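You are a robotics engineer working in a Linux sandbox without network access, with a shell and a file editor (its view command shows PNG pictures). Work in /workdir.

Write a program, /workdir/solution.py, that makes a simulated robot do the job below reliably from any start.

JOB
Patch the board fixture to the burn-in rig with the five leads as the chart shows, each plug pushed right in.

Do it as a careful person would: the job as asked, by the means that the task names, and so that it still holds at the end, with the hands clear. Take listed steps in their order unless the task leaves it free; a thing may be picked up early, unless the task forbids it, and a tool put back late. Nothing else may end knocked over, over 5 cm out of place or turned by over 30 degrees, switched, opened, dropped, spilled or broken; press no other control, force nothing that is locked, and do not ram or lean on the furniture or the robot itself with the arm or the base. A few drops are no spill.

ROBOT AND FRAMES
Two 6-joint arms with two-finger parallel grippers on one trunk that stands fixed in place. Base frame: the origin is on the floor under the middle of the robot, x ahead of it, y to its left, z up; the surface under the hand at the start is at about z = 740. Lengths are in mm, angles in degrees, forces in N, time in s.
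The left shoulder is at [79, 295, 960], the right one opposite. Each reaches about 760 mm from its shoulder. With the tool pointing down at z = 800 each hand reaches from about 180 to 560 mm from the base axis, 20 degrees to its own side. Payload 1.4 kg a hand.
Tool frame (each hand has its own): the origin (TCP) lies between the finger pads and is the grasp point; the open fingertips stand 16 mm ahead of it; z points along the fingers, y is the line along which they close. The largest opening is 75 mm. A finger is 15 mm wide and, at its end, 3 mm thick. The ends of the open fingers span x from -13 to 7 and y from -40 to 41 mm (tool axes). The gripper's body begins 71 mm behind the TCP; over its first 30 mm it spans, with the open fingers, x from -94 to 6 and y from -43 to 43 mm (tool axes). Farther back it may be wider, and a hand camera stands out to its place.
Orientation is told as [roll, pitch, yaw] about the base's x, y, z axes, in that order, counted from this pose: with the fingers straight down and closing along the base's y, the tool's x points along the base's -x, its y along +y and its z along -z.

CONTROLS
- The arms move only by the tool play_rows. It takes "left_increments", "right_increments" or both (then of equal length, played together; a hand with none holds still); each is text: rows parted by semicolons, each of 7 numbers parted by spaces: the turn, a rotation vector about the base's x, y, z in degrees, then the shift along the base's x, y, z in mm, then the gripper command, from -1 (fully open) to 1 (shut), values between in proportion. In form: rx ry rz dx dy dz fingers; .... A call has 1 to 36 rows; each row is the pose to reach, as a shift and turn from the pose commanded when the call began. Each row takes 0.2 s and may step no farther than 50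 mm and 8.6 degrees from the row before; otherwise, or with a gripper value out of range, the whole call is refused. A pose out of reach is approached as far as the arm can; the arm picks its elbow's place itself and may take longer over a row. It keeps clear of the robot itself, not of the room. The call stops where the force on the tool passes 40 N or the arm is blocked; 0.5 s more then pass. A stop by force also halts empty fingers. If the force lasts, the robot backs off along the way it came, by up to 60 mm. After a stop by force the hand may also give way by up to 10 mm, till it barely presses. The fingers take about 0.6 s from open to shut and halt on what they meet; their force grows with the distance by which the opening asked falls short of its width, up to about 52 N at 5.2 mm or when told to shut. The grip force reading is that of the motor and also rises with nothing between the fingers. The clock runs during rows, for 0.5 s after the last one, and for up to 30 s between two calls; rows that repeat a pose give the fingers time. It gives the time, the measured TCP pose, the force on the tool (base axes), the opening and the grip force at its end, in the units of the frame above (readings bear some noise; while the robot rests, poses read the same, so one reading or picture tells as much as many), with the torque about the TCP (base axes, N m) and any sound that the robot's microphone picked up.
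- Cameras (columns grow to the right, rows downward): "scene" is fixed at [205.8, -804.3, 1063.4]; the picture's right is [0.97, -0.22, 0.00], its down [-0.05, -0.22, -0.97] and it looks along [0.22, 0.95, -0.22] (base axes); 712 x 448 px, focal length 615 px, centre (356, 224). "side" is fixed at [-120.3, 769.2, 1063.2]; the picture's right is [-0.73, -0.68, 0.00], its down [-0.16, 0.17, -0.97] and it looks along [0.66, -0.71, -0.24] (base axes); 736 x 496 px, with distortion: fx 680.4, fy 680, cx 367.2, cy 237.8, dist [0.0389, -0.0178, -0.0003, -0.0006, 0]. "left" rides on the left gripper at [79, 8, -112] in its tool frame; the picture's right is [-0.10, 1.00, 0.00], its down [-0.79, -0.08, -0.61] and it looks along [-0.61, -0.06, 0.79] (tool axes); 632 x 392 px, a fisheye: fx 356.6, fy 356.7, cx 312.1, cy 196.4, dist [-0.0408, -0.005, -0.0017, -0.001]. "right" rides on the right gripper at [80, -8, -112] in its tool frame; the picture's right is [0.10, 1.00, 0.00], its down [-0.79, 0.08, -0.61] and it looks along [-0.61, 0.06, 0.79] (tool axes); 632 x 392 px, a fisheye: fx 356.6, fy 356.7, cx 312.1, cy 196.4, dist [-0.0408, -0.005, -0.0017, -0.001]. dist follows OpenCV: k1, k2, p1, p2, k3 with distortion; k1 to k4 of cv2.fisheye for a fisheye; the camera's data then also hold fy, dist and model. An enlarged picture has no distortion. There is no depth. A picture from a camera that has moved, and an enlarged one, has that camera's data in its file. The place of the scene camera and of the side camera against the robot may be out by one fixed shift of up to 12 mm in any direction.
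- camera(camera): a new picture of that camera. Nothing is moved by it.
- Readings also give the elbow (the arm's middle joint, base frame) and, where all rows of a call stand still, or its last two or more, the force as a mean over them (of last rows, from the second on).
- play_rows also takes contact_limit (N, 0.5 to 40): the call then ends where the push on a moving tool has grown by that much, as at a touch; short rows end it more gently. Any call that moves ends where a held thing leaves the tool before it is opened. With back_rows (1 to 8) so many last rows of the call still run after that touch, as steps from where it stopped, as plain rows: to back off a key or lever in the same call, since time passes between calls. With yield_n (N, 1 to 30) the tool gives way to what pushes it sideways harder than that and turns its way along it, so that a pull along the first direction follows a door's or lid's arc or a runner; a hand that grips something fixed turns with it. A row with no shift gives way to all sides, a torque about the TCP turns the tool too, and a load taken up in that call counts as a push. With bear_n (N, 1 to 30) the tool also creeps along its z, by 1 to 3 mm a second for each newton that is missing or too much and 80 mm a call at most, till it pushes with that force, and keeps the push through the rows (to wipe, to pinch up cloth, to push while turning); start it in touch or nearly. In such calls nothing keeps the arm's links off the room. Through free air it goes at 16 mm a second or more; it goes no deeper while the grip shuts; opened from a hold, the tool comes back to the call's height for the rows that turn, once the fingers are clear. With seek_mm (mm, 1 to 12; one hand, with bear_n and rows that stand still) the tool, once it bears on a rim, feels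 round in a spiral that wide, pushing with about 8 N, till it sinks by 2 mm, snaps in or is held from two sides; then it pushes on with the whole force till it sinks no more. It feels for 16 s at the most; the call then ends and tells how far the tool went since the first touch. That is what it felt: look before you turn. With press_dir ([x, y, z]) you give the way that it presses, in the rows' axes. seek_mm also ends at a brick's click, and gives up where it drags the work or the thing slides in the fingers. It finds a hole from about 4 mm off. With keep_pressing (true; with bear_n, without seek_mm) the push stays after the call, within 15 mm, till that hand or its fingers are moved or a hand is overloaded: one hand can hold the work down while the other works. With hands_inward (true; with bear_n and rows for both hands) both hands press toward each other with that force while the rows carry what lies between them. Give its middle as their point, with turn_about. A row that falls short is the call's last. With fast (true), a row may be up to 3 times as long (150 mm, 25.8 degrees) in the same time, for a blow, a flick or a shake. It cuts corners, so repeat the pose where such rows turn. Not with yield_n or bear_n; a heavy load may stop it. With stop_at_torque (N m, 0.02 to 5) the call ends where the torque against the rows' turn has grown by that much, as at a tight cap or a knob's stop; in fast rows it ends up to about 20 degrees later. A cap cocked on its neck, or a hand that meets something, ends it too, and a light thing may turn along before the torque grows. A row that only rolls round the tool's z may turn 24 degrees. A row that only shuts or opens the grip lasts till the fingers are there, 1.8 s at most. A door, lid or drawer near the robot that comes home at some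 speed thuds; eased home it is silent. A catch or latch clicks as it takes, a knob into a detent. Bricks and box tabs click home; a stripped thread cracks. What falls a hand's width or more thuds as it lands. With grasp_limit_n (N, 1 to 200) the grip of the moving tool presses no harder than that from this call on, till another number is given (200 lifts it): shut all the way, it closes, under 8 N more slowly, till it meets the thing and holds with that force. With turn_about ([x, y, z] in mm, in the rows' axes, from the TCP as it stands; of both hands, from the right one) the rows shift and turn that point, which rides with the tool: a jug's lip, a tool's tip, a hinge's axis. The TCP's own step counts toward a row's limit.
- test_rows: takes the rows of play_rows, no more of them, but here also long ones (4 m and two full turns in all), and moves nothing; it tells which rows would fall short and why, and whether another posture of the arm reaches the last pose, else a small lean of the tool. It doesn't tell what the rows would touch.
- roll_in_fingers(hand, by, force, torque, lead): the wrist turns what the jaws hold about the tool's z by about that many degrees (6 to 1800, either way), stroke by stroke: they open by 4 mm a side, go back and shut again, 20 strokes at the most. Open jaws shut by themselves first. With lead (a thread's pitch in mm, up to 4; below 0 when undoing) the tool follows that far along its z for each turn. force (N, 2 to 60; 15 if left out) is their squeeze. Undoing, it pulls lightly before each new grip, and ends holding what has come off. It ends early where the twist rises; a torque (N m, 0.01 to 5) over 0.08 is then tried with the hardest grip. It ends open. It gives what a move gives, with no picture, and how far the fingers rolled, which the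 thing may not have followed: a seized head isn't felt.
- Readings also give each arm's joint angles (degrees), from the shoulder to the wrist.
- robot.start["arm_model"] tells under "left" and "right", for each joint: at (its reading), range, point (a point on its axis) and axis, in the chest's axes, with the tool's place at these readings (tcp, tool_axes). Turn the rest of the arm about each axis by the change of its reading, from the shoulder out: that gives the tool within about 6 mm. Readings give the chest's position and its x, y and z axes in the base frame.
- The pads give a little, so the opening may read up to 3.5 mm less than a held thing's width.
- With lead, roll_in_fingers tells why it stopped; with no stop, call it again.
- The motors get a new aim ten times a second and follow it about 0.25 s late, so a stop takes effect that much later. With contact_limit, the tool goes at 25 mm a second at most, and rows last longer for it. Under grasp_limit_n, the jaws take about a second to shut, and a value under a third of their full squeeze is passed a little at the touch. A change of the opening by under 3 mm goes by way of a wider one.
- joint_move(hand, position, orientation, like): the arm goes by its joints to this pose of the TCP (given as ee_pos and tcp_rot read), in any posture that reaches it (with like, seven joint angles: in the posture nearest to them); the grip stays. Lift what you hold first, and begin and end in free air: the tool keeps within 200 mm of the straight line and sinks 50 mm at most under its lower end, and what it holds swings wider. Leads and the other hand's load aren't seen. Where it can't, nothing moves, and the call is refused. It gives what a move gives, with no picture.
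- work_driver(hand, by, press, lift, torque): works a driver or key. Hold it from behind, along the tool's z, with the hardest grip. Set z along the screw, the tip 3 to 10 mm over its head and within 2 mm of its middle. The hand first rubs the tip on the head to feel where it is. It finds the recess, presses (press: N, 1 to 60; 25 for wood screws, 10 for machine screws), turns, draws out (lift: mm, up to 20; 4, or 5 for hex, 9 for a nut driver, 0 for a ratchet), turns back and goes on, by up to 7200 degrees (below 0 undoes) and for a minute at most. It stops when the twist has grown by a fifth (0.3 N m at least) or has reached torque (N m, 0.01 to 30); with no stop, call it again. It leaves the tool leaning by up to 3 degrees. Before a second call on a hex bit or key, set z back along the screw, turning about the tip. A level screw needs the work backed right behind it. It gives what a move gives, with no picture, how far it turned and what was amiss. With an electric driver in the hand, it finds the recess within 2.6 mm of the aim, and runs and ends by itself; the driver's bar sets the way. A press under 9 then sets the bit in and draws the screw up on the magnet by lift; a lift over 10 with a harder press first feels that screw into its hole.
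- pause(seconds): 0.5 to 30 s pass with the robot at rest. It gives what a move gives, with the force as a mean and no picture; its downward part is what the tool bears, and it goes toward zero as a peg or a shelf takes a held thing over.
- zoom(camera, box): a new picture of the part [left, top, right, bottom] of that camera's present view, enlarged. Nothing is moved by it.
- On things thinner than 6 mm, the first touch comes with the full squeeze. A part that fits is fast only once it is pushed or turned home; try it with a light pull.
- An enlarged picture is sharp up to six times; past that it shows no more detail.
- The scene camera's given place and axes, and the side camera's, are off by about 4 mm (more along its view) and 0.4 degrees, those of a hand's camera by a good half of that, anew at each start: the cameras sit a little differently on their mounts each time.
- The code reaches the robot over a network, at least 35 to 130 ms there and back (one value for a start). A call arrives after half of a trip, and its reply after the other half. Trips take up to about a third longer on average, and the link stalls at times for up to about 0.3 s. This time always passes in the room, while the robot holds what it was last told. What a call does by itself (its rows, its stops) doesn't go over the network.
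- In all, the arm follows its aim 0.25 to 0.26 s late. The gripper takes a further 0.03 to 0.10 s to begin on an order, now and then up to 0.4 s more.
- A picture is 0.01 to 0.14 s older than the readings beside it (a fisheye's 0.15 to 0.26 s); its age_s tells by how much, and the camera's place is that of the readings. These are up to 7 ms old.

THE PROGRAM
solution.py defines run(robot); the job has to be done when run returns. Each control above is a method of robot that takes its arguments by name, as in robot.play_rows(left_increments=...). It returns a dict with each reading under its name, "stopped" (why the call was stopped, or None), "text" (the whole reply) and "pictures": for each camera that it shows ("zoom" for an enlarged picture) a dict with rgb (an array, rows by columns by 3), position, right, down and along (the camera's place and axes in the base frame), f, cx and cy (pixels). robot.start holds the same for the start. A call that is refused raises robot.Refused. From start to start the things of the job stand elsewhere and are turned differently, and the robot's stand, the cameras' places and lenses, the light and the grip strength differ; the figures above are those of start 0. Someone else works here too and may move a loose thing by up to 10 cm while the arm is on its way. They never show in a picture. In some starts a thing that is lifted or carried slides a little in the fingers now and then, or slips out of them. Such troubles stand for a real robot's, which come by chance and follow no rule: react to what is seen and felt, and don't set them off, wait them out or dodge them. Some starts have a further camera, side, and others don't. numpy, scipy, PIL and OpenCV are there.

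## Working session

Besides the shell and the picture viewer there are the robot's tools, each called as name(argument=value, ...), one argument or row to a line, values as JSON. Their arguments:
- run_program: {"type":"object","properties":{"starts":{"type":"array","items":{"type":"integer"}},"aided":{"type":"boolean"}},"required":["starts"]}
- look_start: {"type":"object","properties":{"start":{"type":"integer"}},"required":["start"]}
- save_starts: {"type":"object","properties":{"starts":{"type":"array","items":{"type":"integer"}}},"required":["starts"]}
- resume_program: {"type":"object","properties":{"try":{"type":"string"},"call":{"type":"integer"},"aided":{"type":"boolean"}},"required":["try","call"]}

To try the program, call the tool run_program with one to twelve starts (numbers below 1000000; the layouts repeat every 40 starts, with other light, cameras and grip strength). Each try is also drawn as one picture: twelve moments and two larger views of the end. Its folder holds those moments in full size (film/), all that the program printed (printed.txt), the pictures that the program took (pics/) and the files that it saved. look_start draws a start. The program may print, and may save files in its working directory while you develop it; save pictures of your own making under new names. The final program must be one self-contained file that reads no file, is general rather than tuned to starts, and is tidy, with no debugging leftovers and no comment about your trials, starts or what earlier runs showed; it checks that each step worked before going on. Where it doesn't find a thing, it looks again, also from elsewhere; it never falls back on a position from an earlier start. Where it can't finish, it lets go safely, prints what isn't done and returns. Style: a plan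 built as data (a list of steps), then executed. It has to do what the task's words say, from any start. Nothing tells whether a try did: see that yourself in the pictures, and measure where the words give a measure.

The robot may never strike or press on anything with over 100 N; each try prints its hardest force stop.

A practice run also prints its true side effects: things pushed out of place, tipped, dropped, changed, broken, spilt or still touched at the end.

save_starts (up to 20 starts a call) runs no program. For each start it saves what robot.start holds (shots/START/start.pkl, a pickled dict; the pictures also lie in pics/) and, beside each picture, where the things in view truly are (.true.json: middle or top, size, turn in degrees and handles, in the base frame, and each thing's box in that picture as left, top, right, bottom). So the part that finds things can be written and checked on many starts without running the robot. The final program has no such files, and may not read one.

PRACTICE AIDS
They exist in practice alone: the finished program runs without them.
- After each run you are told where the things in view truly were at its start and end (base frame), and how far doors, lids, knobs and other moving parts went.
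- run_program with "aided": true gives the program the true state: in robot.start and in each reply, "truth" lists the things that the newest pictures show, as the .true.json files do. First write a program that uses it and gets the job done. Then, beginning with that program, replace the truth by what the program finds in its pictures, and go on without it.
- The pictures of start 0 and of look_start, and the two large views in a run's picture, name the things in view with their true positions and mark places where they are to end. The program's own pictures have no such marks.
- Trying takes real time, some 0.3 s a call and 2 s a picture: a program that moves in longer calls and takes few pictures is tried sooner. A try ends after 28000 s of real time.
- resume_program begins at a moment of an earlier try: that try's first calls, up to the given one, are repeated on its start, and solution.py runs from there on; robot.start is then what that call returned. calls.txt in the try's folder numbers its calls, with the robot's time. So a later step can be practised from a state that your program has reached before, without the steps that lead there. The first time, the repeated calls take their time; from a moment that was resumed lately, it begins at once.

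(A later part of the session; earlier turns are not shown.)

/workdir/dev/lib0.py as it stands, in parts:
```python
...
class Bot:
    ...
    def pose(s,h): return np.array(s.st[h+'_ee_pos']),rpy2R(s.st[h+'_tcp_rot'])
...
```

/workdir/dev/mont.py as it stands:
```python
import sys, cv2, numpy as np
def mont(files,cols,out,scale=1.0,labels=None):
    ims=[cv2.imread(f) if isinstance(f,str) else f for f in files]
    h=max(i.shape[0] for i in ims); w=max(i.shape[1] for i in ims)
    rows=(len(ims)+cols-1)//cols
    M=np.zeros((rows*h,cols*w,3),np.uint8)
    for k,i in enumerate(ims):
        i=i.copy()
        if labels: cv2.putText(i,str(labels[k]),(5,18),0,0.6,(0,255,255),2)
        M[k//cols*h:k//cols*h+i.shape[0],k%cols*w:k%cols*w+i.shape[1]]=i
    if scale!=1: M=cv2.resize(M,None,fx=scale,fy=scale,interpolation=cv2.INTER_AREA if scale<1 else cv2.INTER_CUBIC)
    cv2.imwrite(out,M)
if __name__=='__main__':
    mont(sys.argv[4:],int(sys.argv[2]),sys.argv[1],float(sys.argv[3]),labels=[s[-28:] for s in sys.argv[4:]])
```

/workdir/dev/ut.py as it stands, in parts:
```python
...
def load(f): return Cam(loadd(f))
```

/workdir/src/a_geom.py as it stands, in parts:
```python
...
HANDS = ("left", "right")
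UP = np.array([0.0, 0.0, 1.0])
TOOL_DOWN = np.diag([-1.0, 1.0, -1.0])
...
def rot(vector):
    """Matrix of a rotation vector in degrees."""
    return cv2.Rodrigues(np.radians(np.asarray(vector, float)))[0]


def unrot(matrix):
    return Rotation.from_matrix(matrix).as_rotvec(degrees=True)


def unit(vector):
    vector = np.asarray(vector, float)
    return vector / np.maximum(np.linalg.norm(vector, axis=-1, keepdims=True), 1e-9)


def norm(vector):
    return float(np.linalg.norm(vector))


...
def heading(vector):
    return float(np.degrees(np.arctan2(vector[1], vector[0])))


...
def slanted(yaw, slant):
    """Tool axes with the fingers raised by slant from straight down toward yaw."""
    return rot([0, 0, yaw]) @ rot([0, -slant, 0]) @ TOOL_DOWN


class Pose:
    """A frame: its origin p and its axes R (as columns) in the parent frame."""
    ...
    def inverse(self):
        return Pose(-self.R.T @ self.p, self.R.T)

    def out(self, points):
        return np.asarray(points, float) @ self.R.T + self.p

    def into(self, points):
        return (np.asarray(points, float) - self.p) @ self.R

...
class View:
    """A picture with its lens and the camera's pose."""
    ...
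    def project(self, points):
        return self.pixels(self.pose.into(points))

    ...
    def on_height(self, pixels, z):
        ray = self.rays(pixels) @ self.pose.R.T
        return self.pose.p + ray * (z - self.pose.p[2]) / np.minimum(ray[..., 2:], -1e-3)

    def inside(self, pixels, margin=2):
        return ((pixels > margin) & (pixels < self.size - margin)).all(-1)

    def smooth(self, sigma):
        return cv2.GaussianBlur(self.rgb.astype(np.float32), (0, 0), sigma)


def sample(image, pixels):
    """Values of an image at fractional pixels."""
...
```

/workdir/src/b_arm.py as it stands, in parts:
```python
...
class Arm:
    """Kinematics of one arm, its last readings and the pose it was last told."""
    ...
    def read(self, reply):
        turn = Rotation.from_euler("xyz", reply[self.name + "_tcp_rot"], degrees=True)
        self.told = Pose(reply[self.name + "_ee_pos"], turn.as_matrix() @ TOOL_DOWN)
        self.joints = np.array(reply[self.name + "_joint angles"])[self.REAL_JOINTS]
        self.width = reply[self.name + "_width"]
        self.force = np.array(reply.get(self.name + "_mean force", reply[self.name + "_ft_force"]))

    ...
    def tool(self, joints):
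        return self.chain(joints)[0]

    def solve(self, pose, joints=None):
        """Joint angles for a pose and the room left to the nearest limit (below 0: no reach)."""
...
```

View /workdir/dev/m1.png

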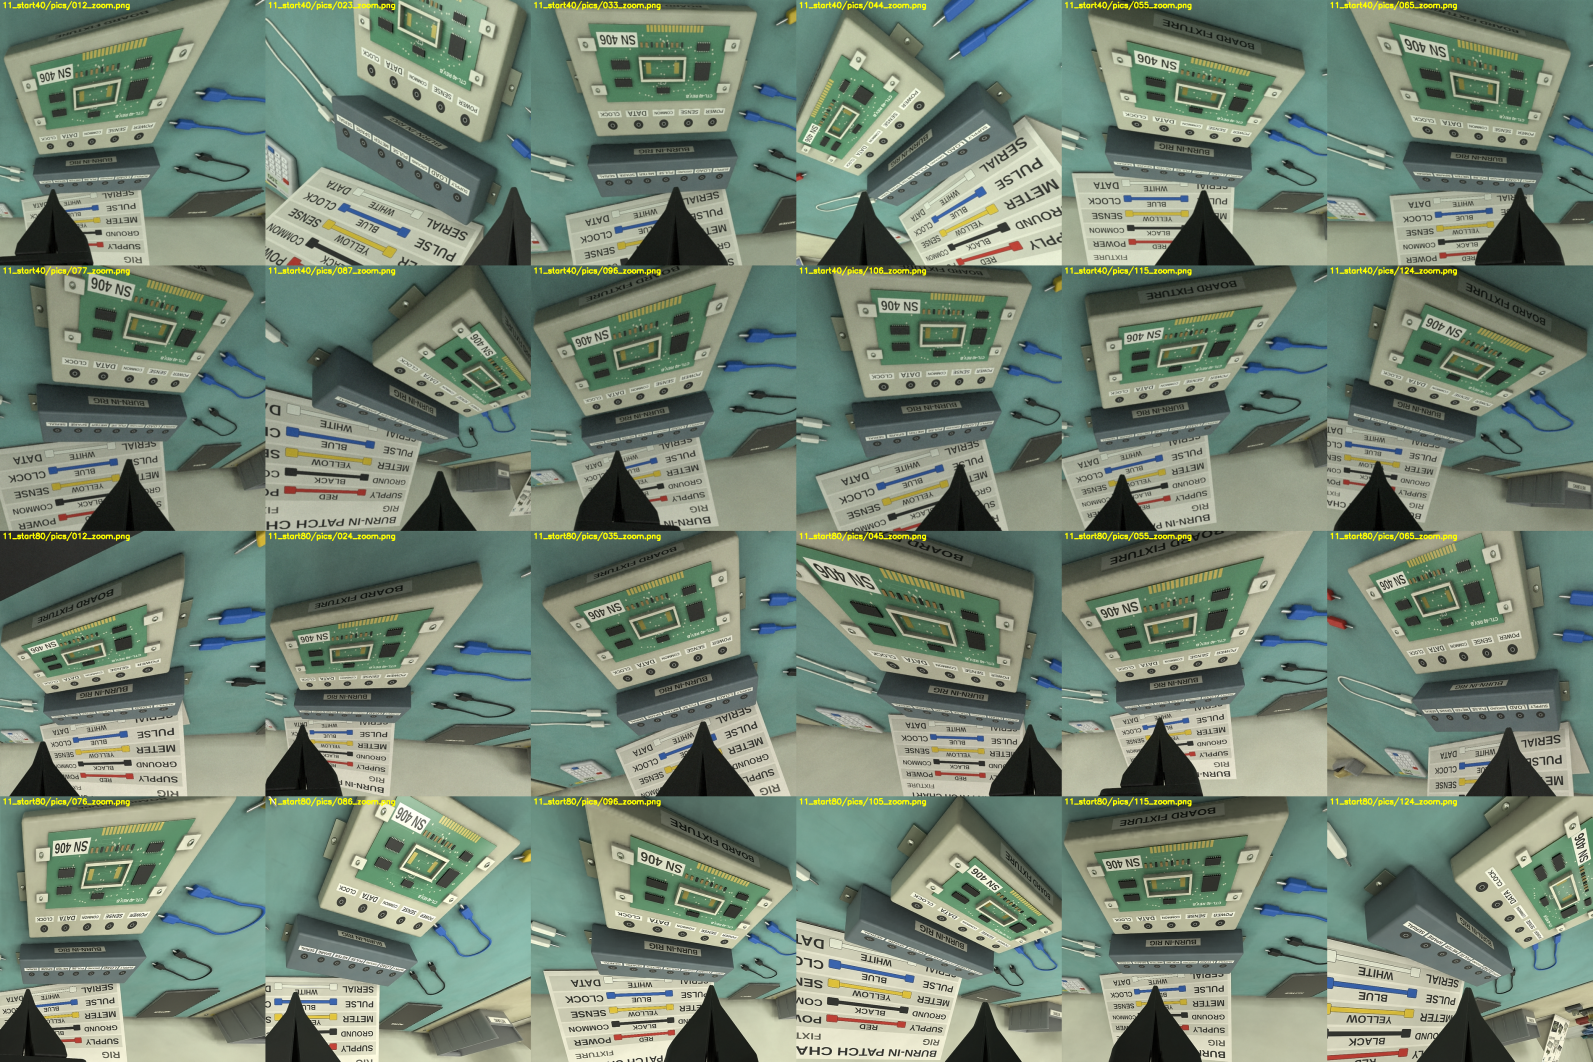

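```bash
cd /workdir/src
cat > c_board.py <<'EOF'
# ---------------------------------------------------------------- fitting outlines

def jacobian(function, x, step=0.02):
    base = function(x)
    return base, np.stack([(function(x + step * e) - base) / step for e in np.eye(len(x))], -1)


def edge_strength(image, pixels, normals, signs, offsets):
    """How much of an edge lies at each offset along the normals.

    Sign 1: brighter outward, -1: darker outward, 0: any change of colour, 2: a bright line.
    """
    spots = pixels[:, None] + normals[:, None] * offsets[None, :, None]
    outer, inner = sample(image, spots + normals[:, None]), sample(image, spots - normals[:, None])
    change, signs = outer - inner, signs[:, None]
    strength = np.where(signs == 0, np.sqrt((change ** 2).mean(-1)), change.mean(-1) * signs)
    if (signs == 2).any():
        line = (2 * sample(image, spots) - outer - inner).mean(-1)
        strength = np.where(signs == 2, line, strength)
    return strength


def fit_outline(view, outline, signs, x, spread, reaches, faint=3.0, usable=True):
    """Draws the parameters of outline(x) -> (pixels, normals) onto the picture's edges.

    Gives the parameters, their covariance and which points found their edge.
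    """
    x, first, image = np.array(x, float), np.array(x, float), view.smooth(0.8)
    prior = np.diag(np.asarray(spread, float) ** -2.0)
    for reach in reaches:
        pixels, normals = outline(x)
        offsets = np.arange(-reach - 0.5, reach + 0.6, 0.25)
        strength = edge_strength(image, pixels, normals, signs, offsets)
        rows, inner = np.arange(len(pixels)), strength[:, 1:-1]
        peaks = (inner >= strength[:, :-2]) & (inner > strength[:, 2:])
        worth = np.sqrt(np.maximum(inner, 0)) * peaks * np.exp(-(offsets[1:-1] / reach) ** 2 / 2)
        best = worth.argmax(1) + 1
        before, top, after = (strength[rows, best + k] for k in (-1, 0, 1))
        found = offsets[best] + 0.125 * (after - before) / np.maximum(2 * top - before - after, 1e-3)
        seen = (worth.max(1) > faint ** 0.5) & view.inside(pixels, reach + 2) & usable
        miss, jac = jacobian(lambda y: ((outline(y)[0] - pixels) * normals).sum(1) - found, x)
        step = np.zeros(len(x))
        for scale in np.geomspace(reach, max(0.35, reach / 8), 8):
            weight = seen / (1 + ((miss + jac @ step) / scale) ** 2) ** 2 / 0.8 ** 2
            information = jac.T @ (jac * weight[:, None]) + prior
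            step = -np.linalg.solve(information, jac.T @ (weight * miss) + prior @ (x - first))
        x += step
    return x, np.linalg.inv(information), seen & (np.abs(miss + jac @ step) < 1.0)


def best_shift(view, pixels, normals, signs, reach, stride):
    """The shift in the picture that lays an outline best on edges, and its score."""
    image = np.log(view.smooth(0.7 * stride + 0.3) + 20)
    steps = np.arange(-(reach // stride), reach // stride + 1) * stride
    shifts = np.stack(np.meshgrid(steps, steps), -1).reshape(-1, 2)
    spots, across = pixels[None] + shifts[:, None], normals[None] * stride
    change = sample(image, spots + across) - sample(image, spots - across)
    strength = np.where(signs == 0, np.abs(change).mean(-1), change.mean(-1) * np.sign(signs))
    score = (np.tanh(strength / 0.12) * view.inside(spots)).mean(1)
    return shifts[score.argmax()], score.max()


def circle(count):
    angles = np.arange(count) * 2 * np.pi / count
    return np.c_[np.cos(angles), np.sin(angles), np.zeros(count)]


# ---------------------------------------------------------------- the two socket panels

class Panel:
    """A row of labelled sockets; origin in the middle one, x away from the labels, z up."""

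    DISC, RING, LABEL_AT, LABEL_SIZE = 7.46, 2.6, -18.0, np.array([10.0, 33.0, 0.0])

    def __init__(self, count, pitch):
        self.count, self.pitch, self.pose = count, pitch, None
        self.sockets = np.outer(np.arange(count) - count // 2, [0.0, pitch, 0.0])
        points, normals, signs = [circle(20) * self.DISC], [circle(20)], [1] * 20
        for normal, many in zip(circle(4), (8, 4, 8, 4)):
            along = np.outer(np.linspace(-0.4, 0.4, many), np.cross(UP, normal))
            points.append((normal / 2 + along) * self.LABEL_SIZE + [self.LABEL_AT, 0, 0])
            normals.append(np.tile(normal, (many, 1)))
            signs += [-1] * many
        self.points = (self.sockets[:, None] + np.vstack(points)).reshape(-1, 3)
        self.normals = np.tile(np.vstack(normals), (count, 1))
        self.signs = np.tile(signs, count)
        self.owner = np.repeat(np.arange(count), len(signs))

    def outline(self, view, pose):
        """Pixels and outward normals of discs and labels, with the panel at pose in the camera."""
        pixels = view.pixels(pose.out(self.points))
        along = view.pixels(pose.out(self.points + 0.1 * np.cross(UP, self.normals))) - pixels
        return pixels, unit(along[:, ::-1] * [-1, 1])


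def top_down(view, z, low, high, scale=1.0):
    """The picture as a map of the level plane at z; rows run along x and columns along y."""
    xs, ys = (np.arange(low[i], high[i], 1 / scale) for i in (0, 1))
    points = np.stack([*np.meshgrid(xs, ys, indexing="ij"), np.full((len(xs), len(ys)), z)], -1)
    pixels = view.project(points)
    visible = view.inside(pixels) & (view.pose.into(points)[..., 2] > 20)
    return sample(view.smooth(0.5), pixels), visible, points


def find_rows(view, z):
    """Rows of evenly spaced dark discs, as lists of pixels from right to left."""
    image, visible, points = top_down(view, z, (200, -420), (800, 420))
    grey = cv2.GaussianBlur(np.log(image.mean(-1) + 20), (0, 0), 0.8)
    steps = [ndimage.shift(grey, -10.5 * d[:2], order=1) - ndimage.shift(grey, -4.8 * d[:2], order=1)
             for d in circle(12)]
    response = np.sort(steps, 0)[:4].mean(0) * ndimage.minimum_filter(visible, 21)
    response = cv2.GaussianBlur(response, (0, 0), 1.5)
    peaks = (response == ndimage.maximum_filter(response, 15)) & (response > 0.04)
    spots, rows = points[peaks], {}
    for i, j in itertools.permutations(range(len(spots)), 2):
        step = spots[j] - spots[i]
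        if not (27 < norm(step) < 52 and step[1] > abs(step[0])):
            continue
        chain = [i, j]
        for _ in range(2):
            while True:
                gaps = np.linalg.norm(spots - 2 * spots[chain[-1]] + spots[chain[-2]], axis=1)
                if gaps.min() > 4.5:
                    break
                chain.append(gaps.argmin())
            chain.reverse()
        rows[tuple(chain)] = response[peaks][chain].sum()
    return [view.project(spots[list(c)]) for c in sorted(rows, key=rows.get, reverse=True)]


def swung(pose, x, about):
    """A pose shifted by x[:3] and turned by x[3:6] about a point."""
    turn = rot(x[3:6])
    return Pose(turn @ (pose.p - about) + about + x[:3], turn @ pose.R)


def track(view, panels, reach=12.0, spread=(8, 8, 8, 2, 2, 2)):
    """Corrects the view's pose on the panels; gives the share of their outline that was found."""
    seen_from = [view.pose.inverse() @ panel.pose for panel in panels]
    signs = np.concatenate([panel.signs for panel in panels])
    sockets = np.vstack([p.out(panel.sockets) for p, panel in zip(seen_from, panels)])
    middle = sockets[np.argsort(np.abs(view.pixels(sockets) - view.size / 2).sum(1))[:3]].mean(0)
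    per_mm = view.focal[0] / middle[2]

    def outline(x):
        parts = [panel.outline(view, swung(p, x, middle)) for p, panel in zip(seen_from, panels)]
        return np.vstack([p[0] for p in parts]), np.vstack([p[1] for p in parts])

    pixels, normals = outline(np.zeros(6))
    near = view.inside(pixels, 0)
    if near.sum() < 30:
        return 0.0, None
    stride = max(1.5, 0.5 * per_mm)
    shift = best_shift(view, pixels[near], normals[near], signs[near], reach * per_mm, stride)[0]
    reaches = np.maximum(np.array([2.0, 1.5, 1.0, 0.6, 0.4, 0.3]) * per_mm, 1.5)
    x, cov, found = fit_outline(view, outline, signs, np.r_[shift / per_mm, 0, 0, 0, 0], spread, reaches)
    view.pose = panels[0].pose @ swung(seen_from[0], x, middle).inverse()
    return found.sum() / max(view.inside(outline(x)[0], 4).sum(), 30), (middle + x[:3], cov)


def place_panels(view, fixture, rig):
    """Finds both rows in one view and sets the panels' poses in that view's frame."""
    rows = find_rows(view, 785.0)
    pairs = itertools.product(*([r for r in rows if len(r) == p.count] for p in (fixture, rig)))
    for rows in pairs:
        x = np.zeros(10)
        near, far = (view.on_height(row, 785.0) for row in rows)
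        base = Pose(near.mean(0), rot([0, 0, heading(near[-1] - near[0]) - 90]))
        x[6:] = *base.into(far.mean(0))[:2], 25.0, 0.0
        spread = [30, 30, 30, 6, 6, 6, 30, 30, 1.5, 5]

        def poses(y):
            first = swung(base, y, base.p)
            return first, first @ Pose(y[6:9], rot([0, 0, y[9]]))

        def misses(y):
            pixels = [view.project(p.out(panel.sockets)) for p, panel in zip(poses(y), (fixture, rig))]
            return np.r_[(np.vstack(pixels) - np.vstack(rows)).ravel(), (y - x) / spread]

        def outline(y):
            parts = [panel.outline(view, view.pose.inverse() @ p)
                     for p, panel in zip(poses(y), (fixture, rig))]
            return np.vstack([p[0] for p in parts]), np.vstack([p[1] for p in parts])

        if 50 < x[6] < 220:
            y, cov, found = fit_outline(view, outline, np.r_[fixture.signs, rig.signs],
                                        least_squares(misses, x).x, spread, (3, 2, 1.5, 1.5))
            if found.mean() > 0.6:
                return poses(y), found.mean(), y, cov
    return None


EOF
cat > /workdir/dev/ld.py <<'EOF'
import sys,glob,json,pickle,cv2,numpy as np
np.set_printoptions(precision=2,suppress=True,linewidth=200)
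def src(*names):
    return ''.join(open(f).read() for n in names for f in glob.glob('/workdir/src/%s_*.py'%n))
def loadd(f):
    d=json.load(open(f.replace('.png','.json'))); d['rgb']=cv2.imread(f)[...,::-1].copy(); return d
def loadrun(run):
    d='/workdir/runs/%s/'%run; st,log=pickle.load(open(d+'log.pkl','rb'))
    fs=[f for f in sorted(glob.glob(d+'pics/*.png'),key=lambda f:int(f.split('/')[-1].split('_')[0])) if '/000_' not in f]
    pics=[e for e in log if e[0]=='pic']; fs=fs[len(fs)-len(pics):]
    return st,log,[dict(file=f,cam=e[2],tag=e[3],arms=e[4],truth=e[5]) for f,e in zip(fs,pics)]
def draw(view,pix,ok=None,im=None):
    im=view.rgb[...,::-1].copy() if im is None else im
    for i,p in enumerate(pix):
        if np.abs(p).max()<5000: cv2.circle(im,tuple(int(v) for v in (p-.5)*16),12,(0,255,0) if ok is None or ok[i] else (0,0,255),-1,cv2.LINE_AA,4)
    return im
from mont import mont
EOF
cat > /workdir/dev/t1.py <<'EOF'
from ld import *
exec(src('a','b','c'))
import time
for run in ('011_start40','011_start80'):
    st,log,pics=loadrun(run); F,G=Panel(5,40),Panel(7,36)
    for p in pics:
        v=View(loadd(p['file'])); t=time.time(); r=place_panels(v,F,G)
        el=np.degrees(np.arcsin(unit(v.pose.p-[453,68,783])[2]))
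        print(p['file'][-12:-9],p['cam'],'el %.0f'%el,r and ('%.2f'%r[1],r[0][0].p,unrot(r[0][0].R),r[2][6:]),'%.1f'%(time.time()-t))
EOF
cd /workdir/dev; python t1.py | awk 'NR%2==0' | sed 's/array//g'
```

```text
007 left el 30 None 0.6
012 left el 42 ('0.97', ([406.25,  57.32, 780.14]), ([-1.66, -1.68,  0.69]), ([101.34,   0.  ,  24.8 ,  -0.07])) 0.6
018 left el 41 ('0.98', ([407.94,  54.51, 780.84]), ([-1.37, -1.79, -0.13]), ([101.45,  -0.08,  24.57,   0.08])) 0.5
023 left el 43 ('1.00', ([404.07,  73.86, 766.76]), ([ 1.29, -0.24,  0.07]), ([101.57,   0.23,  25.64,   0.01])) 0.4
028 left el 38 ('1.00', ([410.1 ,  68.82, 778.28]), ([ 0.03, -1.3 ,  0.53]), ([101.79,   0.13,  24.85,   0.  ])) 0.4
033 left el 51 ('1.00', ([410.01,  56.9 , 779.31]), ([-1.31, -1.24,  0.18]), ([101.61,   0.16,  25.58,   0.05])) 0.4
039 left el 53 None 0.3
044 left el 39 ('1.00', ([410.04,  67.5 , 780.17]), ([-0.31, -1.21,  0.46]), ([101.84,   0.13,  24.82,  -0.03])) 0.3
050 left el 32 ('0.99', ([408.95,  72.26, 776.32]), ([ 0.69, -1.31,  0.56]), ([101.62,   0.19,  24.55,  -0.06])) 0.3
055 left el 31 None 0.3
060 left el 33 ('0.99', ([409.48,  68.06, 779.88]), ([-0.03, -1.4 ,  0.66]), ([101.75,   0.1 ,  24.77,  -0.06])) 0.4
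065 left el 43 ('0.99', ([409.32,  59.37, 781.54]), ([-0.99, -1.71,  0.44]), ([101.73,  -0.01,  24.72,   0.13])) 0.3
072 right el 26 None 0.3
077 right el 38 ('1.00', ([409.46,  59.3 , 765.16]), ([-3.3 ,  0.22,  2.89]), ([101.64,  -0.07,  25.04,   0.12])) 0.3
082 right el 28 ('0.99', ([398.64,  64.29, 756.16]), ([-2.45,  0.07,  2.82]), ([101.54,  -0.64,  25.05,  -0.  ])) 0.3
087 right el 24 ('0.90', ([408.56,  66.36, 760.79]), ([-3.12, -0.9 ,  2.2 ]), ([100.51,  -0.64,  24.9 ,  -0.02])) 0.3
092 right el 26 ('0.87', ([412.55,  65.17, 766.01]), ([-3.5 , -1.48,  2.23]), ([100.54,  -0.29,  24.18,  -0.03])) 0.3
096 right el 37 ('0.93', ([405.18,  59.2 , 767.69]), ([-3.63,  0.83,  3.21]), ([101.34,   0.06,  24.13,   0.05])) 0.3
101 right el 40 ('0.94', ([417.49,  61.49, 774.55]), ([-3.13, -0.75,  2.89]), ([101.38,   0.  ,  24.53,   0.01])) 0.3
106 right el 41 ('1.00', ([409.88,  59.46, 765.55]), ([-3.25,  0.1 ,  3.02]), ([101.47,  -0.14,  25.29,  -0.04])) 0.3
110 right el 36 ('1.00', ([405.93,  61.9 , 761.24]), ([-2.89,  0.08,  2.91]), ([101.66,  -0.22,  25.08,   0.06])) 0.3
115 right el 29 ('0.90', ([407.97,  56.16, 761.44]), ([-4.31,  0.07,  2.32]), ([101.09,   0.04,  24.06,  -0.02])) 0.4
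120 right el 32 ('0.97', ([402.97,  60.95, 758.24]), ([-3.47,  0.26,  2.79]), ([101.56,  -0.07,  24.41,  -0.04])) 0.3
124 right el 29 ('0.86', ([406.61,  56.52, 763.69]), ([-4.55,  0.35,  2.17]), ([100.81,   0.33,  24.14,  -0.05])) 0.3
006 left el 34 ('0.99', ([410.88,  71.16, 781.8 ]), ([ 0.41, -1.48,  0.7 ]), ([101.63,   0.17,  25.2 ,   0.  ])) 0.3
012 left el 27 None 0.3
018 left el 27 None 0.3
024 left el 30 None 0.3
030 left el 30 None 0.3
035 left el 40 None 0.3
040 left el 34 None 0.3
045 left el 30 None 0.3
050 left el 52 None 0.3
055 left el 29 None 0.3
060 left el 36 None 0.3
065 left el 46 ('1.00', ([412.05,  71.28, 776.67]), ([ 0.4 , -1.37,  0.48]), ([101.79,   0.13,  25.43,  -0.04])) 0.3
071 right el 39 ('1.00', ([399.37,  59.06, 761.34]), ([-2.77,  0.38,  3.47]), ([101.47,  -0.04,  25.4 ,  -0.03])) 0.3
076 right el 47 ('0.99', ([395.72,  55.49, 765.42]), ([-3.27,  1.87,  3.82]), ([101.83,   0.07,  25.04,   0.01])) 0.3
081 right el 52 ('1.00', ([412.66,  57.72, 775.48]), ([-2.62,  0.74,  4.02]), ([101.57,  -0.09,  25.5 ,  -0.02])) 0.3
086 right el 45 None 0.3
091 right el 34 None 0.3
096 right el 30 ('0.96', ([411.79,  61.8 , 770.86]), ([-3.65, -0.43,  2.82]), ([101.39,   0.03,  25.01,  -0.04])) 0.3
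101 right el 47 ('1.00', ([398.12,  54.18, 766.14]), ([-3.59,  1.71,  3.82]), ([101.69,   0.08,  25.25,  -0.01])) 0.3
105 right el 25 ('0.97', ([410.8 ,  62.43, 766.34]), ([-3.7 , -1.02,  2.46]), ([101.46,   0.06,  24.9 ,  -0.07])) 0.3
110 right el 33 ('0.96', ([417.83,  67.21, 779.38]), ([-3.08, -0.92,  3.48]), ([101.42,  -0.05,  24.9 ,  -0.1 ])) 0.3
115 right el 34 ('0.98', ([405.62,  57.75, 773.12]), ([-4.25,  1.52,  3.31]), ([101.65,   0.14,  25.09,  -0.02])) 0.5
119 right el 31 ('0.97', ([410.17,  61.33, 768.46]), ([-3.58, -0.29,  2.78]), ([101.63,   0.07,  25.14,   0.  ])) 0.3
124 right el 31 None 0.3
```

```bash
cat > /workdir/dev/t2.py <<'EOF'
from ld import *
exec(src('a','b','c'))
out={}
for run in ('011_start0','011_start40','011_start80'):
    try: st,log,pics=loadrun(run)
    except Exception as e: continue
    F,G=Panel(5,40),Panel(7,36); F.pose=Pose([402.5,67.9,771],np.eye(3)); G.pose=F.pose@Pose([101.6,0,25.2],np.eye(3))
    obs=[]
    for p in pics:
        v=View(loadd(p['file'])); r=place_panels(v,F,G)
        if r: v.pose=F.pose@r[0][0].inverse()@v.pose; s=track(v,[F,G],3)
        else: s=track(v,[F,G],25,(15,15,15,4,4,4)); s=track(v,[F,G],3)
        if s[0]>.85: obs.append((p['cam'],p['arms'][p['cam']],(v.told.p,v.told.R),(v.pose.p,v.pose.R),s))
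        print(p['file'][-12:-9],bool(r),'%.2f'%s[0],end='; ')
    out[run]=(st,obs); print()
pickle.dump(out,open('cal.pkl','wb'))
EOF
cat > /workdir/dev/t3.py <<'EOF'
from ld import *
exec(src('a','b','c'))
data=pickle.load(open('cal.pkl','rb'))
def torque(arm,q):
    # gravity torque features: point masses along the chain
    T,P,A=arm.chain(q); c=[(P[1]+P[2])/2,(P[2]+P[3])/2,P[4],T.out([-44,0,-110])]; first=[1,2,4,5]; m=[1.4,1.0,0.7,0.9]
    tau=np.zeros(6)
    for ci,f,mi in zip(c,first,m): tau[:f+1]+=np.cross(A[:f+1],ci-P[:f+1])@[0,0,-9.81*mi]/1000
    return tau
for run,(st,obs) in data.items():
    arms={h:Arm(st,h) for h in HANDS}
    for name,use in (('offs',(1,1,0,0)),('offs+sag',(1,1,1,0)),('offs+sag+lash',(1,1,1,1))):
        def res(x,show=False):
            W=Pose(x[:3],rot([0,0,x[3]])); out=[]
            for h,(q,tp,tR,w,aim),told,true,s in obs:
                a=arms[h]; y=x[4:28] if h=='left' else x[28:52]
                q=a.solve(Pose(tp,tR),q)[0]; tau=torque(a,q)
                M=Pose(tp,tR).inverse()@Pose(*told)
                C=a.tool(q+y[:6]+use[2]*y[12:18]*tau+use[3]*y[18:24]*np.tanh(tau/0.05))@M@Pose(y[6:9],rot(y[9:12]))
                O=W@Pose(*true); pt=s[1][0]
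                out.append(np.r_[(C.out(pt)-O.out(pt))/1.0,unrot(C.R@O.R.T)/0.2])
            if show: return np.array(out)*[1,1,1,.2,.2,.2]
            sp=np.r_[30,30,1,5,np.tile(np.r_[[3]*6,[3]*3,[.4]*3,.3,.3,.3,2,2,2,[1]*6],2)]
            return np.r_[np.ravel(out),x/sp]
        r=least_squares(res,np.zeros(52),loss='soft_l1',max_nfev=12); x=r.x; e=res(x,True)
        print(run,name,len(obs),'rms',e.std(0),'W',x[:4])
        for y in (x[4:28],x[28:]): print('   off',y[:6],'mount',y[6:12],'sag',y[12:18]*use[2],'lash',y[18:]*use[3])
EOF
cd /workdir/dev; python t2.py; time python t3.py
```

```text
004 True 1.00; 007 False 0.93; 009 True 0.99; 012 True 0.96; 015 True 1.00; 018 True 0.99; 021 True 1.00; 023 True 1.00; 026 True 1.00; 028 True 1.00; 031 True 1.00; 033 True 1.00; 036 False 0.99; 039 False 1.00; 041 False 0.91; 044 True 1.00; 047 False 0.91; 050 True 0.99; 052 False 0.96; 055 False 0.94; 058 True 1.00; 060 True 0.99; 063 True 0.97; 065 True 0.99; 069 True 0.87; 072 False 0.17; 074 True 0.94; 077 True 1.00; 079 True 0.98; 082 True 0.99; 084 True 0.99; 087 True 0.94; 089 True 0.99; 092 True 0.89; 094 True 0.96; 096 True 0.95; 099 True 0.99; 101 True 0.95; 103 False 0.16; 106 True 1.00; 108 False 0.24; 110 True 1.00; 113 False 0.28; 115 True 0.93; 117 False 0.34; 120 True 0.98; 122 True 0.93; 124 True 0.90; 
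004 False 0.58; 006 True 0.99; 009 True 1.00; 012 False 0.93; 015 True 1.00; 018 False 0.92; 021 True 1.00; 024 False 0.92; 027 True 1.00; 030 False 0.96; 032 True 1.00; 035 False 1.00; 037 True 1.00; 040 False 1.00; 042 False 0.98; 045 False 0.94; 047 False 0.90; 050 False 0.98; 052 False 0.94; 055 False 0.92; 058 True 1.00; 060 False 1.00; 063 True 1.00; 065 True 1.00; 069 True 1.00; 071 True 1.00; 074 True 0.99; 076 True 0.99; 079 True 1.00; 081 True 1.00; 084 True 1.00; 086 False 0.27; 089 True 1.00; 091 False 0.17; 094 True 1.00; 096 True 0.96; 098 True 1.00; 101 True 1.00; 103 False 0.16; 105 True 0.97; 108 True 1.00; 110 True 0.97; 112 False 0.14; 115 True 0.98; 117 False 0.27; 119 True 0.97; 122 True 1.00; 124 False 0.40; 
011_start40 offs 43 rms [1.07 0.74 1.4  0.3  0.16 0.18] W [ 1.65 -0.57  1.18  1.82]
   off [-2.32 -0.59  1.23  1.14 -1.09 -0.76] mount [-0.28 -2.72 -0.39 -0.54  0.24  0.22] sag [ 0.  0.  0.  0. -0.  0.] lash [ 0.  0.  0.  0.  0. -0.]
   off [ 1.34 -0.32  0.7  -2.26 -0.14  3.24] mount [-0.53 -1.6  -4.67 -0.25  0.1   0.16] sag [0. 0. 0. 0. 0. 0.] lash [0. 0. 0. 0. 0. 0.]
011_start40 offs+sag 43 rms [1.02 0.73 1.24 0.27 0.16 0.17] W [1.87 0.04 1.16 1.84]
   off [-2.39 -1.05  1.05  0.72 -1.08 -0.81] mount [ 0.18 -2.13 -0.71 -0.37  0.24  0.22] sag [ 0.    0.06  0.06  0.31 -0.65  0.01] lash [-0.  0.  0. -0. -0.  0.]
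   off [ 1.28 -1.18 -0.13 -2.47 -0.04  3.31] mount [ 0.51 -1.58 -3.54 -0.12  0.25  0.05] sag [-0.    0.08  0.19  0.11  0.46 -0.  ] lash [0. 0. 0. 0. 0. 0.]
011_start40 offs+sag+lash 43 rms [0.94 0.7  1.18 0.28 0.13 0.17] W [ 1.8  -0.4   1.4   1.82]
   off [-2.33 -0.68  0.86  0.29 -1.09 -0.76] mount [ 0.09 -2.46 -0.59 -0.4   0.25  0.25] sag [ 0.    0.06 -0.01  0.38 -0.67  0.01] lash [-0.   -0.3   0.44  0.5   0.01  0.09]
   off [ 1.32 -0.87 -0.2  -1.53 -0.11  3.05] mount [ 0.5  -1.55 -3.33 -0.23  0.02  0.27] sag [-0.    0.1   0.18  0.22  0.08  0.  ] lash [-0.   -0.38 -0.12 -0.77  0.08  0.  ]
011_start80 offs 41 rms [1.02 0.84 1.14 0.34 0.1  0.19] W [ 1.96 -0.18  1.36  1.89]
   off [-2.46 -0.03  0.48  1.68 -1.26 -0.94] mount [-0.62 -5.72 -0.26 -0.6   0.04  0.07] sag [-0. -0. -0.  0. -0. -0.] lash [-0.  0. -0. -0.  0.  0.]
   off [ 1.3  -0.01  0.43 -2.18 -0.15  3.63] mount [-0.33 -1.41 -2.52 -0.29  0.18  0.21] sag [0. 0. 0. 0. 0. 0.] lash [0. 0. 0. 0. 0. 0.]
011_start80 offs+sag 41 rms [1.18 0.9  1.23 0.3  0.13 0.19] W [ 0.68 -0.17  0.64  1.69]
   off [-2.03 -0.84  0.03  0.57 -1.2  -0.56] mount [ 0.09 -0.69  0.02 -0.3  -0.03  0.26] sag [ 0.    0.07  0.3  -0.06 -0.25 -0.  ] lash [ 0.  0. -0.  0.  0.  0.]
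   off [ 1.81 -0.95 -0.12 -2.39  0.31  2.95] mount [ 0.61 -0.69 -0.95 -0.19 -0.56  1.22] sag [0.   0.1  0.12 0.44 0.28 0.  ] lash [0. 0. 0. 0. 0. 0.]
011_start80 offs+sag+lash 41 rms [1.28 0.89 1.24 0.32 0.11 0.18] W [ 0.42 -0.29  0.41  1.57]
   off [-1.82 -0.37  0.03  0.24 -1.15 -0.53] mount [ 0.13 -0.38  0.14 -0.3   0.01  0.24] sag [ 0.    0.06  0.3  -0.07 -0.03 -0.  ] lash [ 0.   -0.35  0.03  0.23 -0.03 -0.  ]
   off [ 1.63 -0.54 -0.04 -1.22  0.09  2.84] mount [ 0.57 -0.48 -0.69 -0.3  -0.65  1.26] sag [0.   0.09 0.17 0.28 0.05 0.  ] lash [-0.   -0.51 -0.04 -1.17  0.04  0.01]
real	1m55.018s
user	2m0.966s
sys	0m0.068s
```

```bash
cat > /workdir/dev/t4.py <<'EOF'
from ld import *
exec(src('a','b'))
rows=[]
for s in range(30):
    st=pickle.load(open('../shots/%d/start.pkl'%s,'rb')); arms={h:Arm(st,h) for h in HANDS}
    T={}
    for f in glob.glob('../shots/%d/pics/*.true.json'%s):
        for t in json.load(open(f))['things']: T[(t['name'],tuple(t['centre']))]=t
    for c in ('red','white','yellow','blue','black'):
        P=[np.array(k[1]) for k in T if k[0]==c+' plug']; L=[np.array(k[1]) for k in T if k[0]==c+' lead']
        if len(P)<2 or not L: print('miss',s,c); continue
        d=np.cross(UP,P[0]-P[1]); d*=np.sign(d@(P[0]-L[0])); yaw=heading(d)
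        best=None
        for roll in (0,5,10,15,20,25,30,35,40,45):
            for a in arms.values():
                for p in P:
                    if norm((p-a.points[0])[:2])>700: continue
                    for flip in (0,180):
                        for sl in (0,15,-15,30,-30):
                            for sg in (1,-1):
                                R=rot([0,0,yaw+flip])@rot([0,-sl,0])@rot([sg*roll,0,0])@TOOL_DOWN
                                if R[:2,2]@(p-a.points[0])[:2]<-1: continue
                                if best is None and a.solve(Pose(p-R[:,2]*10,R))[1]>4: best=(roll,sl,flip,a.name,p)
            if best: break
        if best is None or best[0]>0 or best[2] or best[1]: print(s,c,'yaw %.0f'%yaw,best or P)
EOF
cd /workdir/dev; time python t4.py | sed 's/array//'
```

```text
0 red yaw 63 (0, -30, 0, 'left', ([ 327., -152.,  746.]))
1 black yaw -96 (0, 15, 0, 'left', ([568., 132., 746.]))
2 red yaw 85 (0, 30, 180, 'left', ([ 323., -208.,  746.]))
3 red yaw 72 (0, 30, 180, 'left', ([ 382., -168.,  746.]))
3 black yaw -72 (10, -30, 180, 'left', ([673., 282., 746.]))
4 red yaw 110 (0, 0, 180, 'left', ([392., -48., 746.]))
4 white yaw 102 (0, 30, 180, 'left', ([ 476., -125.,  746.]))
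5 red yaw 120 (0, 30, 180, 'left', ([ 349., -190.,  746.]))
6 black yaw -56 (0, 15, 0, 'left', ([590., 146., 746.]))
8 white yaw 81 (0, 15, 0, 'right', ([ 584., -220.,  746.]))
8 black yaw -124 (0, -30, 0, 'left', ([642., 254., 746.]))
10 red yaw 58 (0, -15, 0, 'left', ([ 389., -148.,  746.]))
10 yellow yaw -133 (0, -15, 0, 'left', ([327., 259., 746.]))
11 red yaw 95 (0, 0, 180, 'left', ([ 308., -115.,  746.]))
12 red yaw 102 (0, 15, 180, 'left', ([ 304., -156.,  746.]))
12 white yaw 78 (0, 30, 180, 'left', ([ 383., -170.,  746.]))
13 red yaw 118 (0, 30, 180, 'left', ([ 472., -151.,  746.]))
13 white yaw 87 (0, 30, 0, 'right', ([ 599., -203.,  746.]))
13 black yaw -77 (0, 15, 0, 'left', ([577., 248., 746.]))
14 white yaw 57 (0, 30, 0, 'right', ([ 630., -207.,  746.]))
16 red yaw 113 (0, 30, 180, 'left', ([ 379., -227.,  746.]))
16 black yaw -70 (0, 15, 0, 'left', ([575., 244., 746.]))
17 white yaw 75 (0, 15, 0, 'right', ([ 581., -228.,  746.]))
18 red yaw 111 (0, 30, 180, 'left', ([ 401., -195.,  746.]))
19 red yaw 106 (0, 15, 180, 'left', ([ 328., -178.,  746.]))
21 black yaw -77 (0, 30, 0, 'left', ([601., 183., 746.]))
22 red yaw 120 (0, 15, 180, 'left', ([ 339., -178.,  746.]))
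23 black yaw -73 (0, 30, 0, 'left', ([603., 178., 746.]))
24 black yaw -77 (0, 15, 0, 'left', ([587., 239., 746.]))
25 red yaw 126 (0, 15, 180, 'left', ([ 414., -114.,  746.]))
25 white yaw 81 (0, 15, 0, 'right', ([ 570., -194.,  746.]))
25 black yaw -67 (0, 30, 0, 'left', ([619., 303., 746.]))
26 red yaw 72 (0, -15, 0, 'left', ([345., -50., 746.]))
27 red yaw 67 (0, 30, 180, 'left', ([ 344., -181.,  746.]))
27 white yaw 84 (0, 30, 180, 'left', ([ 446., -117.,  746.]))
27 black yaw -70 (0, 15, 0, 'left', ([597., 297., 746.]))
28 red yaw 82 (0, 30, 180, 'left', ([ 366., -203.,  746.]))
28 white yaw 103 (5, 0, 0, 'right', ([ 588., -168.,  746.]))
29 white yaw 73 (0, 30, 0, 'right', ([ 597., -191.,  746.]))
real	0m11.261s
user	0m11.093s
sys	0m0.153s
```

```bash
cat > /workdir/dev/t5.py <<'EOF'
from ld import *
exec(src('a','b'))
exec(open('t3.py').read().split('for run')[0].split("rb'))")[1])
for run in ('011_start40','011_start80'):
    st,log,pics=loadrun(run); arms={h:Arm(st,h) for h in HANDS}
    for h in HANDS:
        D=np.array([p['arms'][h][0]-p['arms'][h][4] for p in pics if p['cam']==h]); T=np.array([torque(arms[h],p['arms'][h][0]) for p in pics if p['cam']==h])
        print(run,h,'mean',D.mean(0),'std',D.std(0),'tau',T.mean(0),T.std(0),'slope',np.array([np.polyfit(T[:,j],D[:,j],1)[0] for j in range(1,5)]))
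a=arms['left']
for x in (280,330,380):
  for z in (1250,1300,1350,1400):
    yaw=heading(np.array([x-60,-300]))
    print(x,z,[int(a.solve(Pose([x,0,z],slanted(yaw,s)))[1]) for s in (60,75,90,105,120,135)],a.solve(Pose([x,0,z],slanted(yaw,105)))[0],'low',a.solve(Pose([x,0,z-355],slanted(yaw,53))))
for r in (350,400,500,600,650,680,700):
    print(r,[int(a.solve(Pose([60+r,300,818],slanted(y,53)))[1]) for y in (-75,-60,-45,-30,-15,0,15,30,45,60)],a.solve(Pose([60+r,300,818],slanted(0,53)))[0])
EOF
cd /workdir/dev; time python t5.py | sed 's/array//'
```

```text
011_start40 left mean [ 0.04  0.08  0.08  0.11 -0.05  0.04] std [0.08 0.17 0.17 0.12 0.15 0.08] tau [ 0.    6.52  5.83  0.71 -0.02 -0.  ] [0.   2.19 0.33 0.34 0.21 0.  ] slope [-0.02  0.07  0.1   0.66]
011_start40 right mean [-0.03  0.08  0.15  0.14 -0.09 -0.05] std [0.06 0.19 0.2  0.22 0.2  0.14] tau [ 0.    6.82  6.06  0.99 -0.09 -0.  ] [0.   2.13 0.27 0.3  0.16 0.  ] slope [-0.04 -0.02  0.4   1.14]
011_start80 left mean [ 0.04  0.09  0.18  0.04  0.02 -0.01] std [0.09 0.18 0.12 0.14 0.14 0.08] tau [ 0.    5.19  6.02  0.93 -0.06 -0.  ] [0.   2.58 0.27 0.26 0.14 0.  ] slope [-0.03 -0.15  0.06  0.66]
011_start80 right mean [-0.01  0.15  0.11  0.15 -0.07  0.02] std [0.07 0.18 0.14 0.2  0.17 0.15] tau [ 0.    7.6   6.04  0.95 -0.1   0.  ] [0.   1.93 0.24 0.25 0.12 0.  ] slope [-0.04 -0.06  0.48  1.18]
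280 1250 [24, 52, 60, 49, 36, 5] [ 53.78 -31.9  125.06 -18.17  90.05  -0.01] low (([ 53.76,  -3.77, 143.58, -12.81,  90.03,   0.02]), np.float64(31.41908637180046))
280 1300 [-9, 39, 66, 59, 48, 19] [ 53.78 -28.87 111.89  -8.03  90.05  -0.01] low (([ 53.76, -10.29, 136.12,   1.17,  90.03,   0.02]), np.float64(38.87590593099756))
280 1350 [-56, 19, 56, 63, 61, 30] [ 53.78 -24.14  96.99   2.15  90.05  -0.01] low (([ 53.76, -13.63, 126.88,  13.75,  90.03,   0.02]), np.float64(48.11525215387957))
280 1400 [-102, -43, 40, 70, 65, 41] [ 53.78 -17.44  79.26  13.19  90.05  -0.01] low (([ 53.76, -14.36, 116.04,  25.33,  90.03,   0.02]), np.float64(58.9630718667497))
330 1250 [24, 54, 67, 53, 35, 3] [ 48.04 -24.71 121.48 -21.77  90.04  -0.01] low (([ 48.03,   3.12, 136.74, -12.86,  90.03,   0.02]), np.float64(38.25806812559722))
330 1300 [-22, 40, 70, 65, 47, 16] [ 48.04 -22.35 108.5  -11.15  90.04  -0.01] low (([ 48.03,  -3.03, 129.82,   0.22,  90.03,   0.02]), np.float64(45.177479540379636))
330 1350 [-67, -5, 58, 69, 58, 28] [ 48.04 -18.11  93.58  -0.46  90.04  -0.01] low (([ 48.03,  -6.43, 121.02,  12.41,  90.03,   0.02]), np.float64(53.975267837787655))
330 1400 [-110, -53, 35, 73, 68, 39] [ 48.04 -11.66  75.49  11.17  90.04  -0.01] low (([ 48.03,  -7.41, 110.46,  23.95,  90.03,   0.02]), np.float64(64.04930090691717))
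380 1250 [21, 55, 74, 58, 33, 2] [ 43.17 -16.86 116.56 -24.7   90.04  -0.01] low (([ 43.16,  10.19, 128.62, -11.81,  90.03,   0.02]), np.float64(46.37857512234146))
380 1300 [-36, 40, 72, 71, 44, 15] [ 43.17 -15.05 103.75 -13.7   90.04  -0.01] low (([ 43.16,   4.53, 122.14,   0.33,  90.03,   0.02]), np.float64(52.85515975102376))
380 1350 [-71, -20, 59, 76, 55, 26] [ 43.17 -11.18  88.71  -2.53  90.04  -0.01] low (([ 43.16,   1.25, 113.71,  12.04,  90.03,   0.02]), np.float64(61.28701874726056))
380 1400 [-92, -62, 15, 67, 67, 38] [43.17 -4.79 69.95  9.85 90.04 -0.01] low (([ 43.16,   0.21, 103.34,  23.45,  90.03,   0.02]), np.float64(64.5463778486891))
350 [23, 36, 34, 25, 20, 19, 20, 25, 34, 36] [  0.01   9.81 155.67 -38.48  90.02   0.01]
400 [27, 37, 45, 37, 32, 31, 32, 37, 45, 37] [  0.    17.69 143.91 -34.59  90.02   0.01]
500 [32, 38, 47, 58, 58, 56, 58, 58, 47, 38] [ -0.    32.63 118.1  -23.72  90.01   0.01]
600 [-30, 33, 48, 60, 67, 68, 67, 60, 48, 33] [-0.01 49.45 86.32 -8.77 90.01  0.01]
650 [-83, -40, 17, 49, 56, 57, 56, 49, 17, -40] [-0.01 60.47 64.73  1.8  90.01  0.01]
680 [-104, -60, -30, 0, 39, 44, 39, 0, -30, -60] [-0.01 69.87 46.02 11.12 90.01  0.01]
700 [-113, -62, -50, -26, -6, 16, -6, -26, -50, -62] [-0.01 83.63 18.18 25.19 90.01  0.01]
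real	0m2.031s
user	0m1.794s
sys	0m0.134s
```

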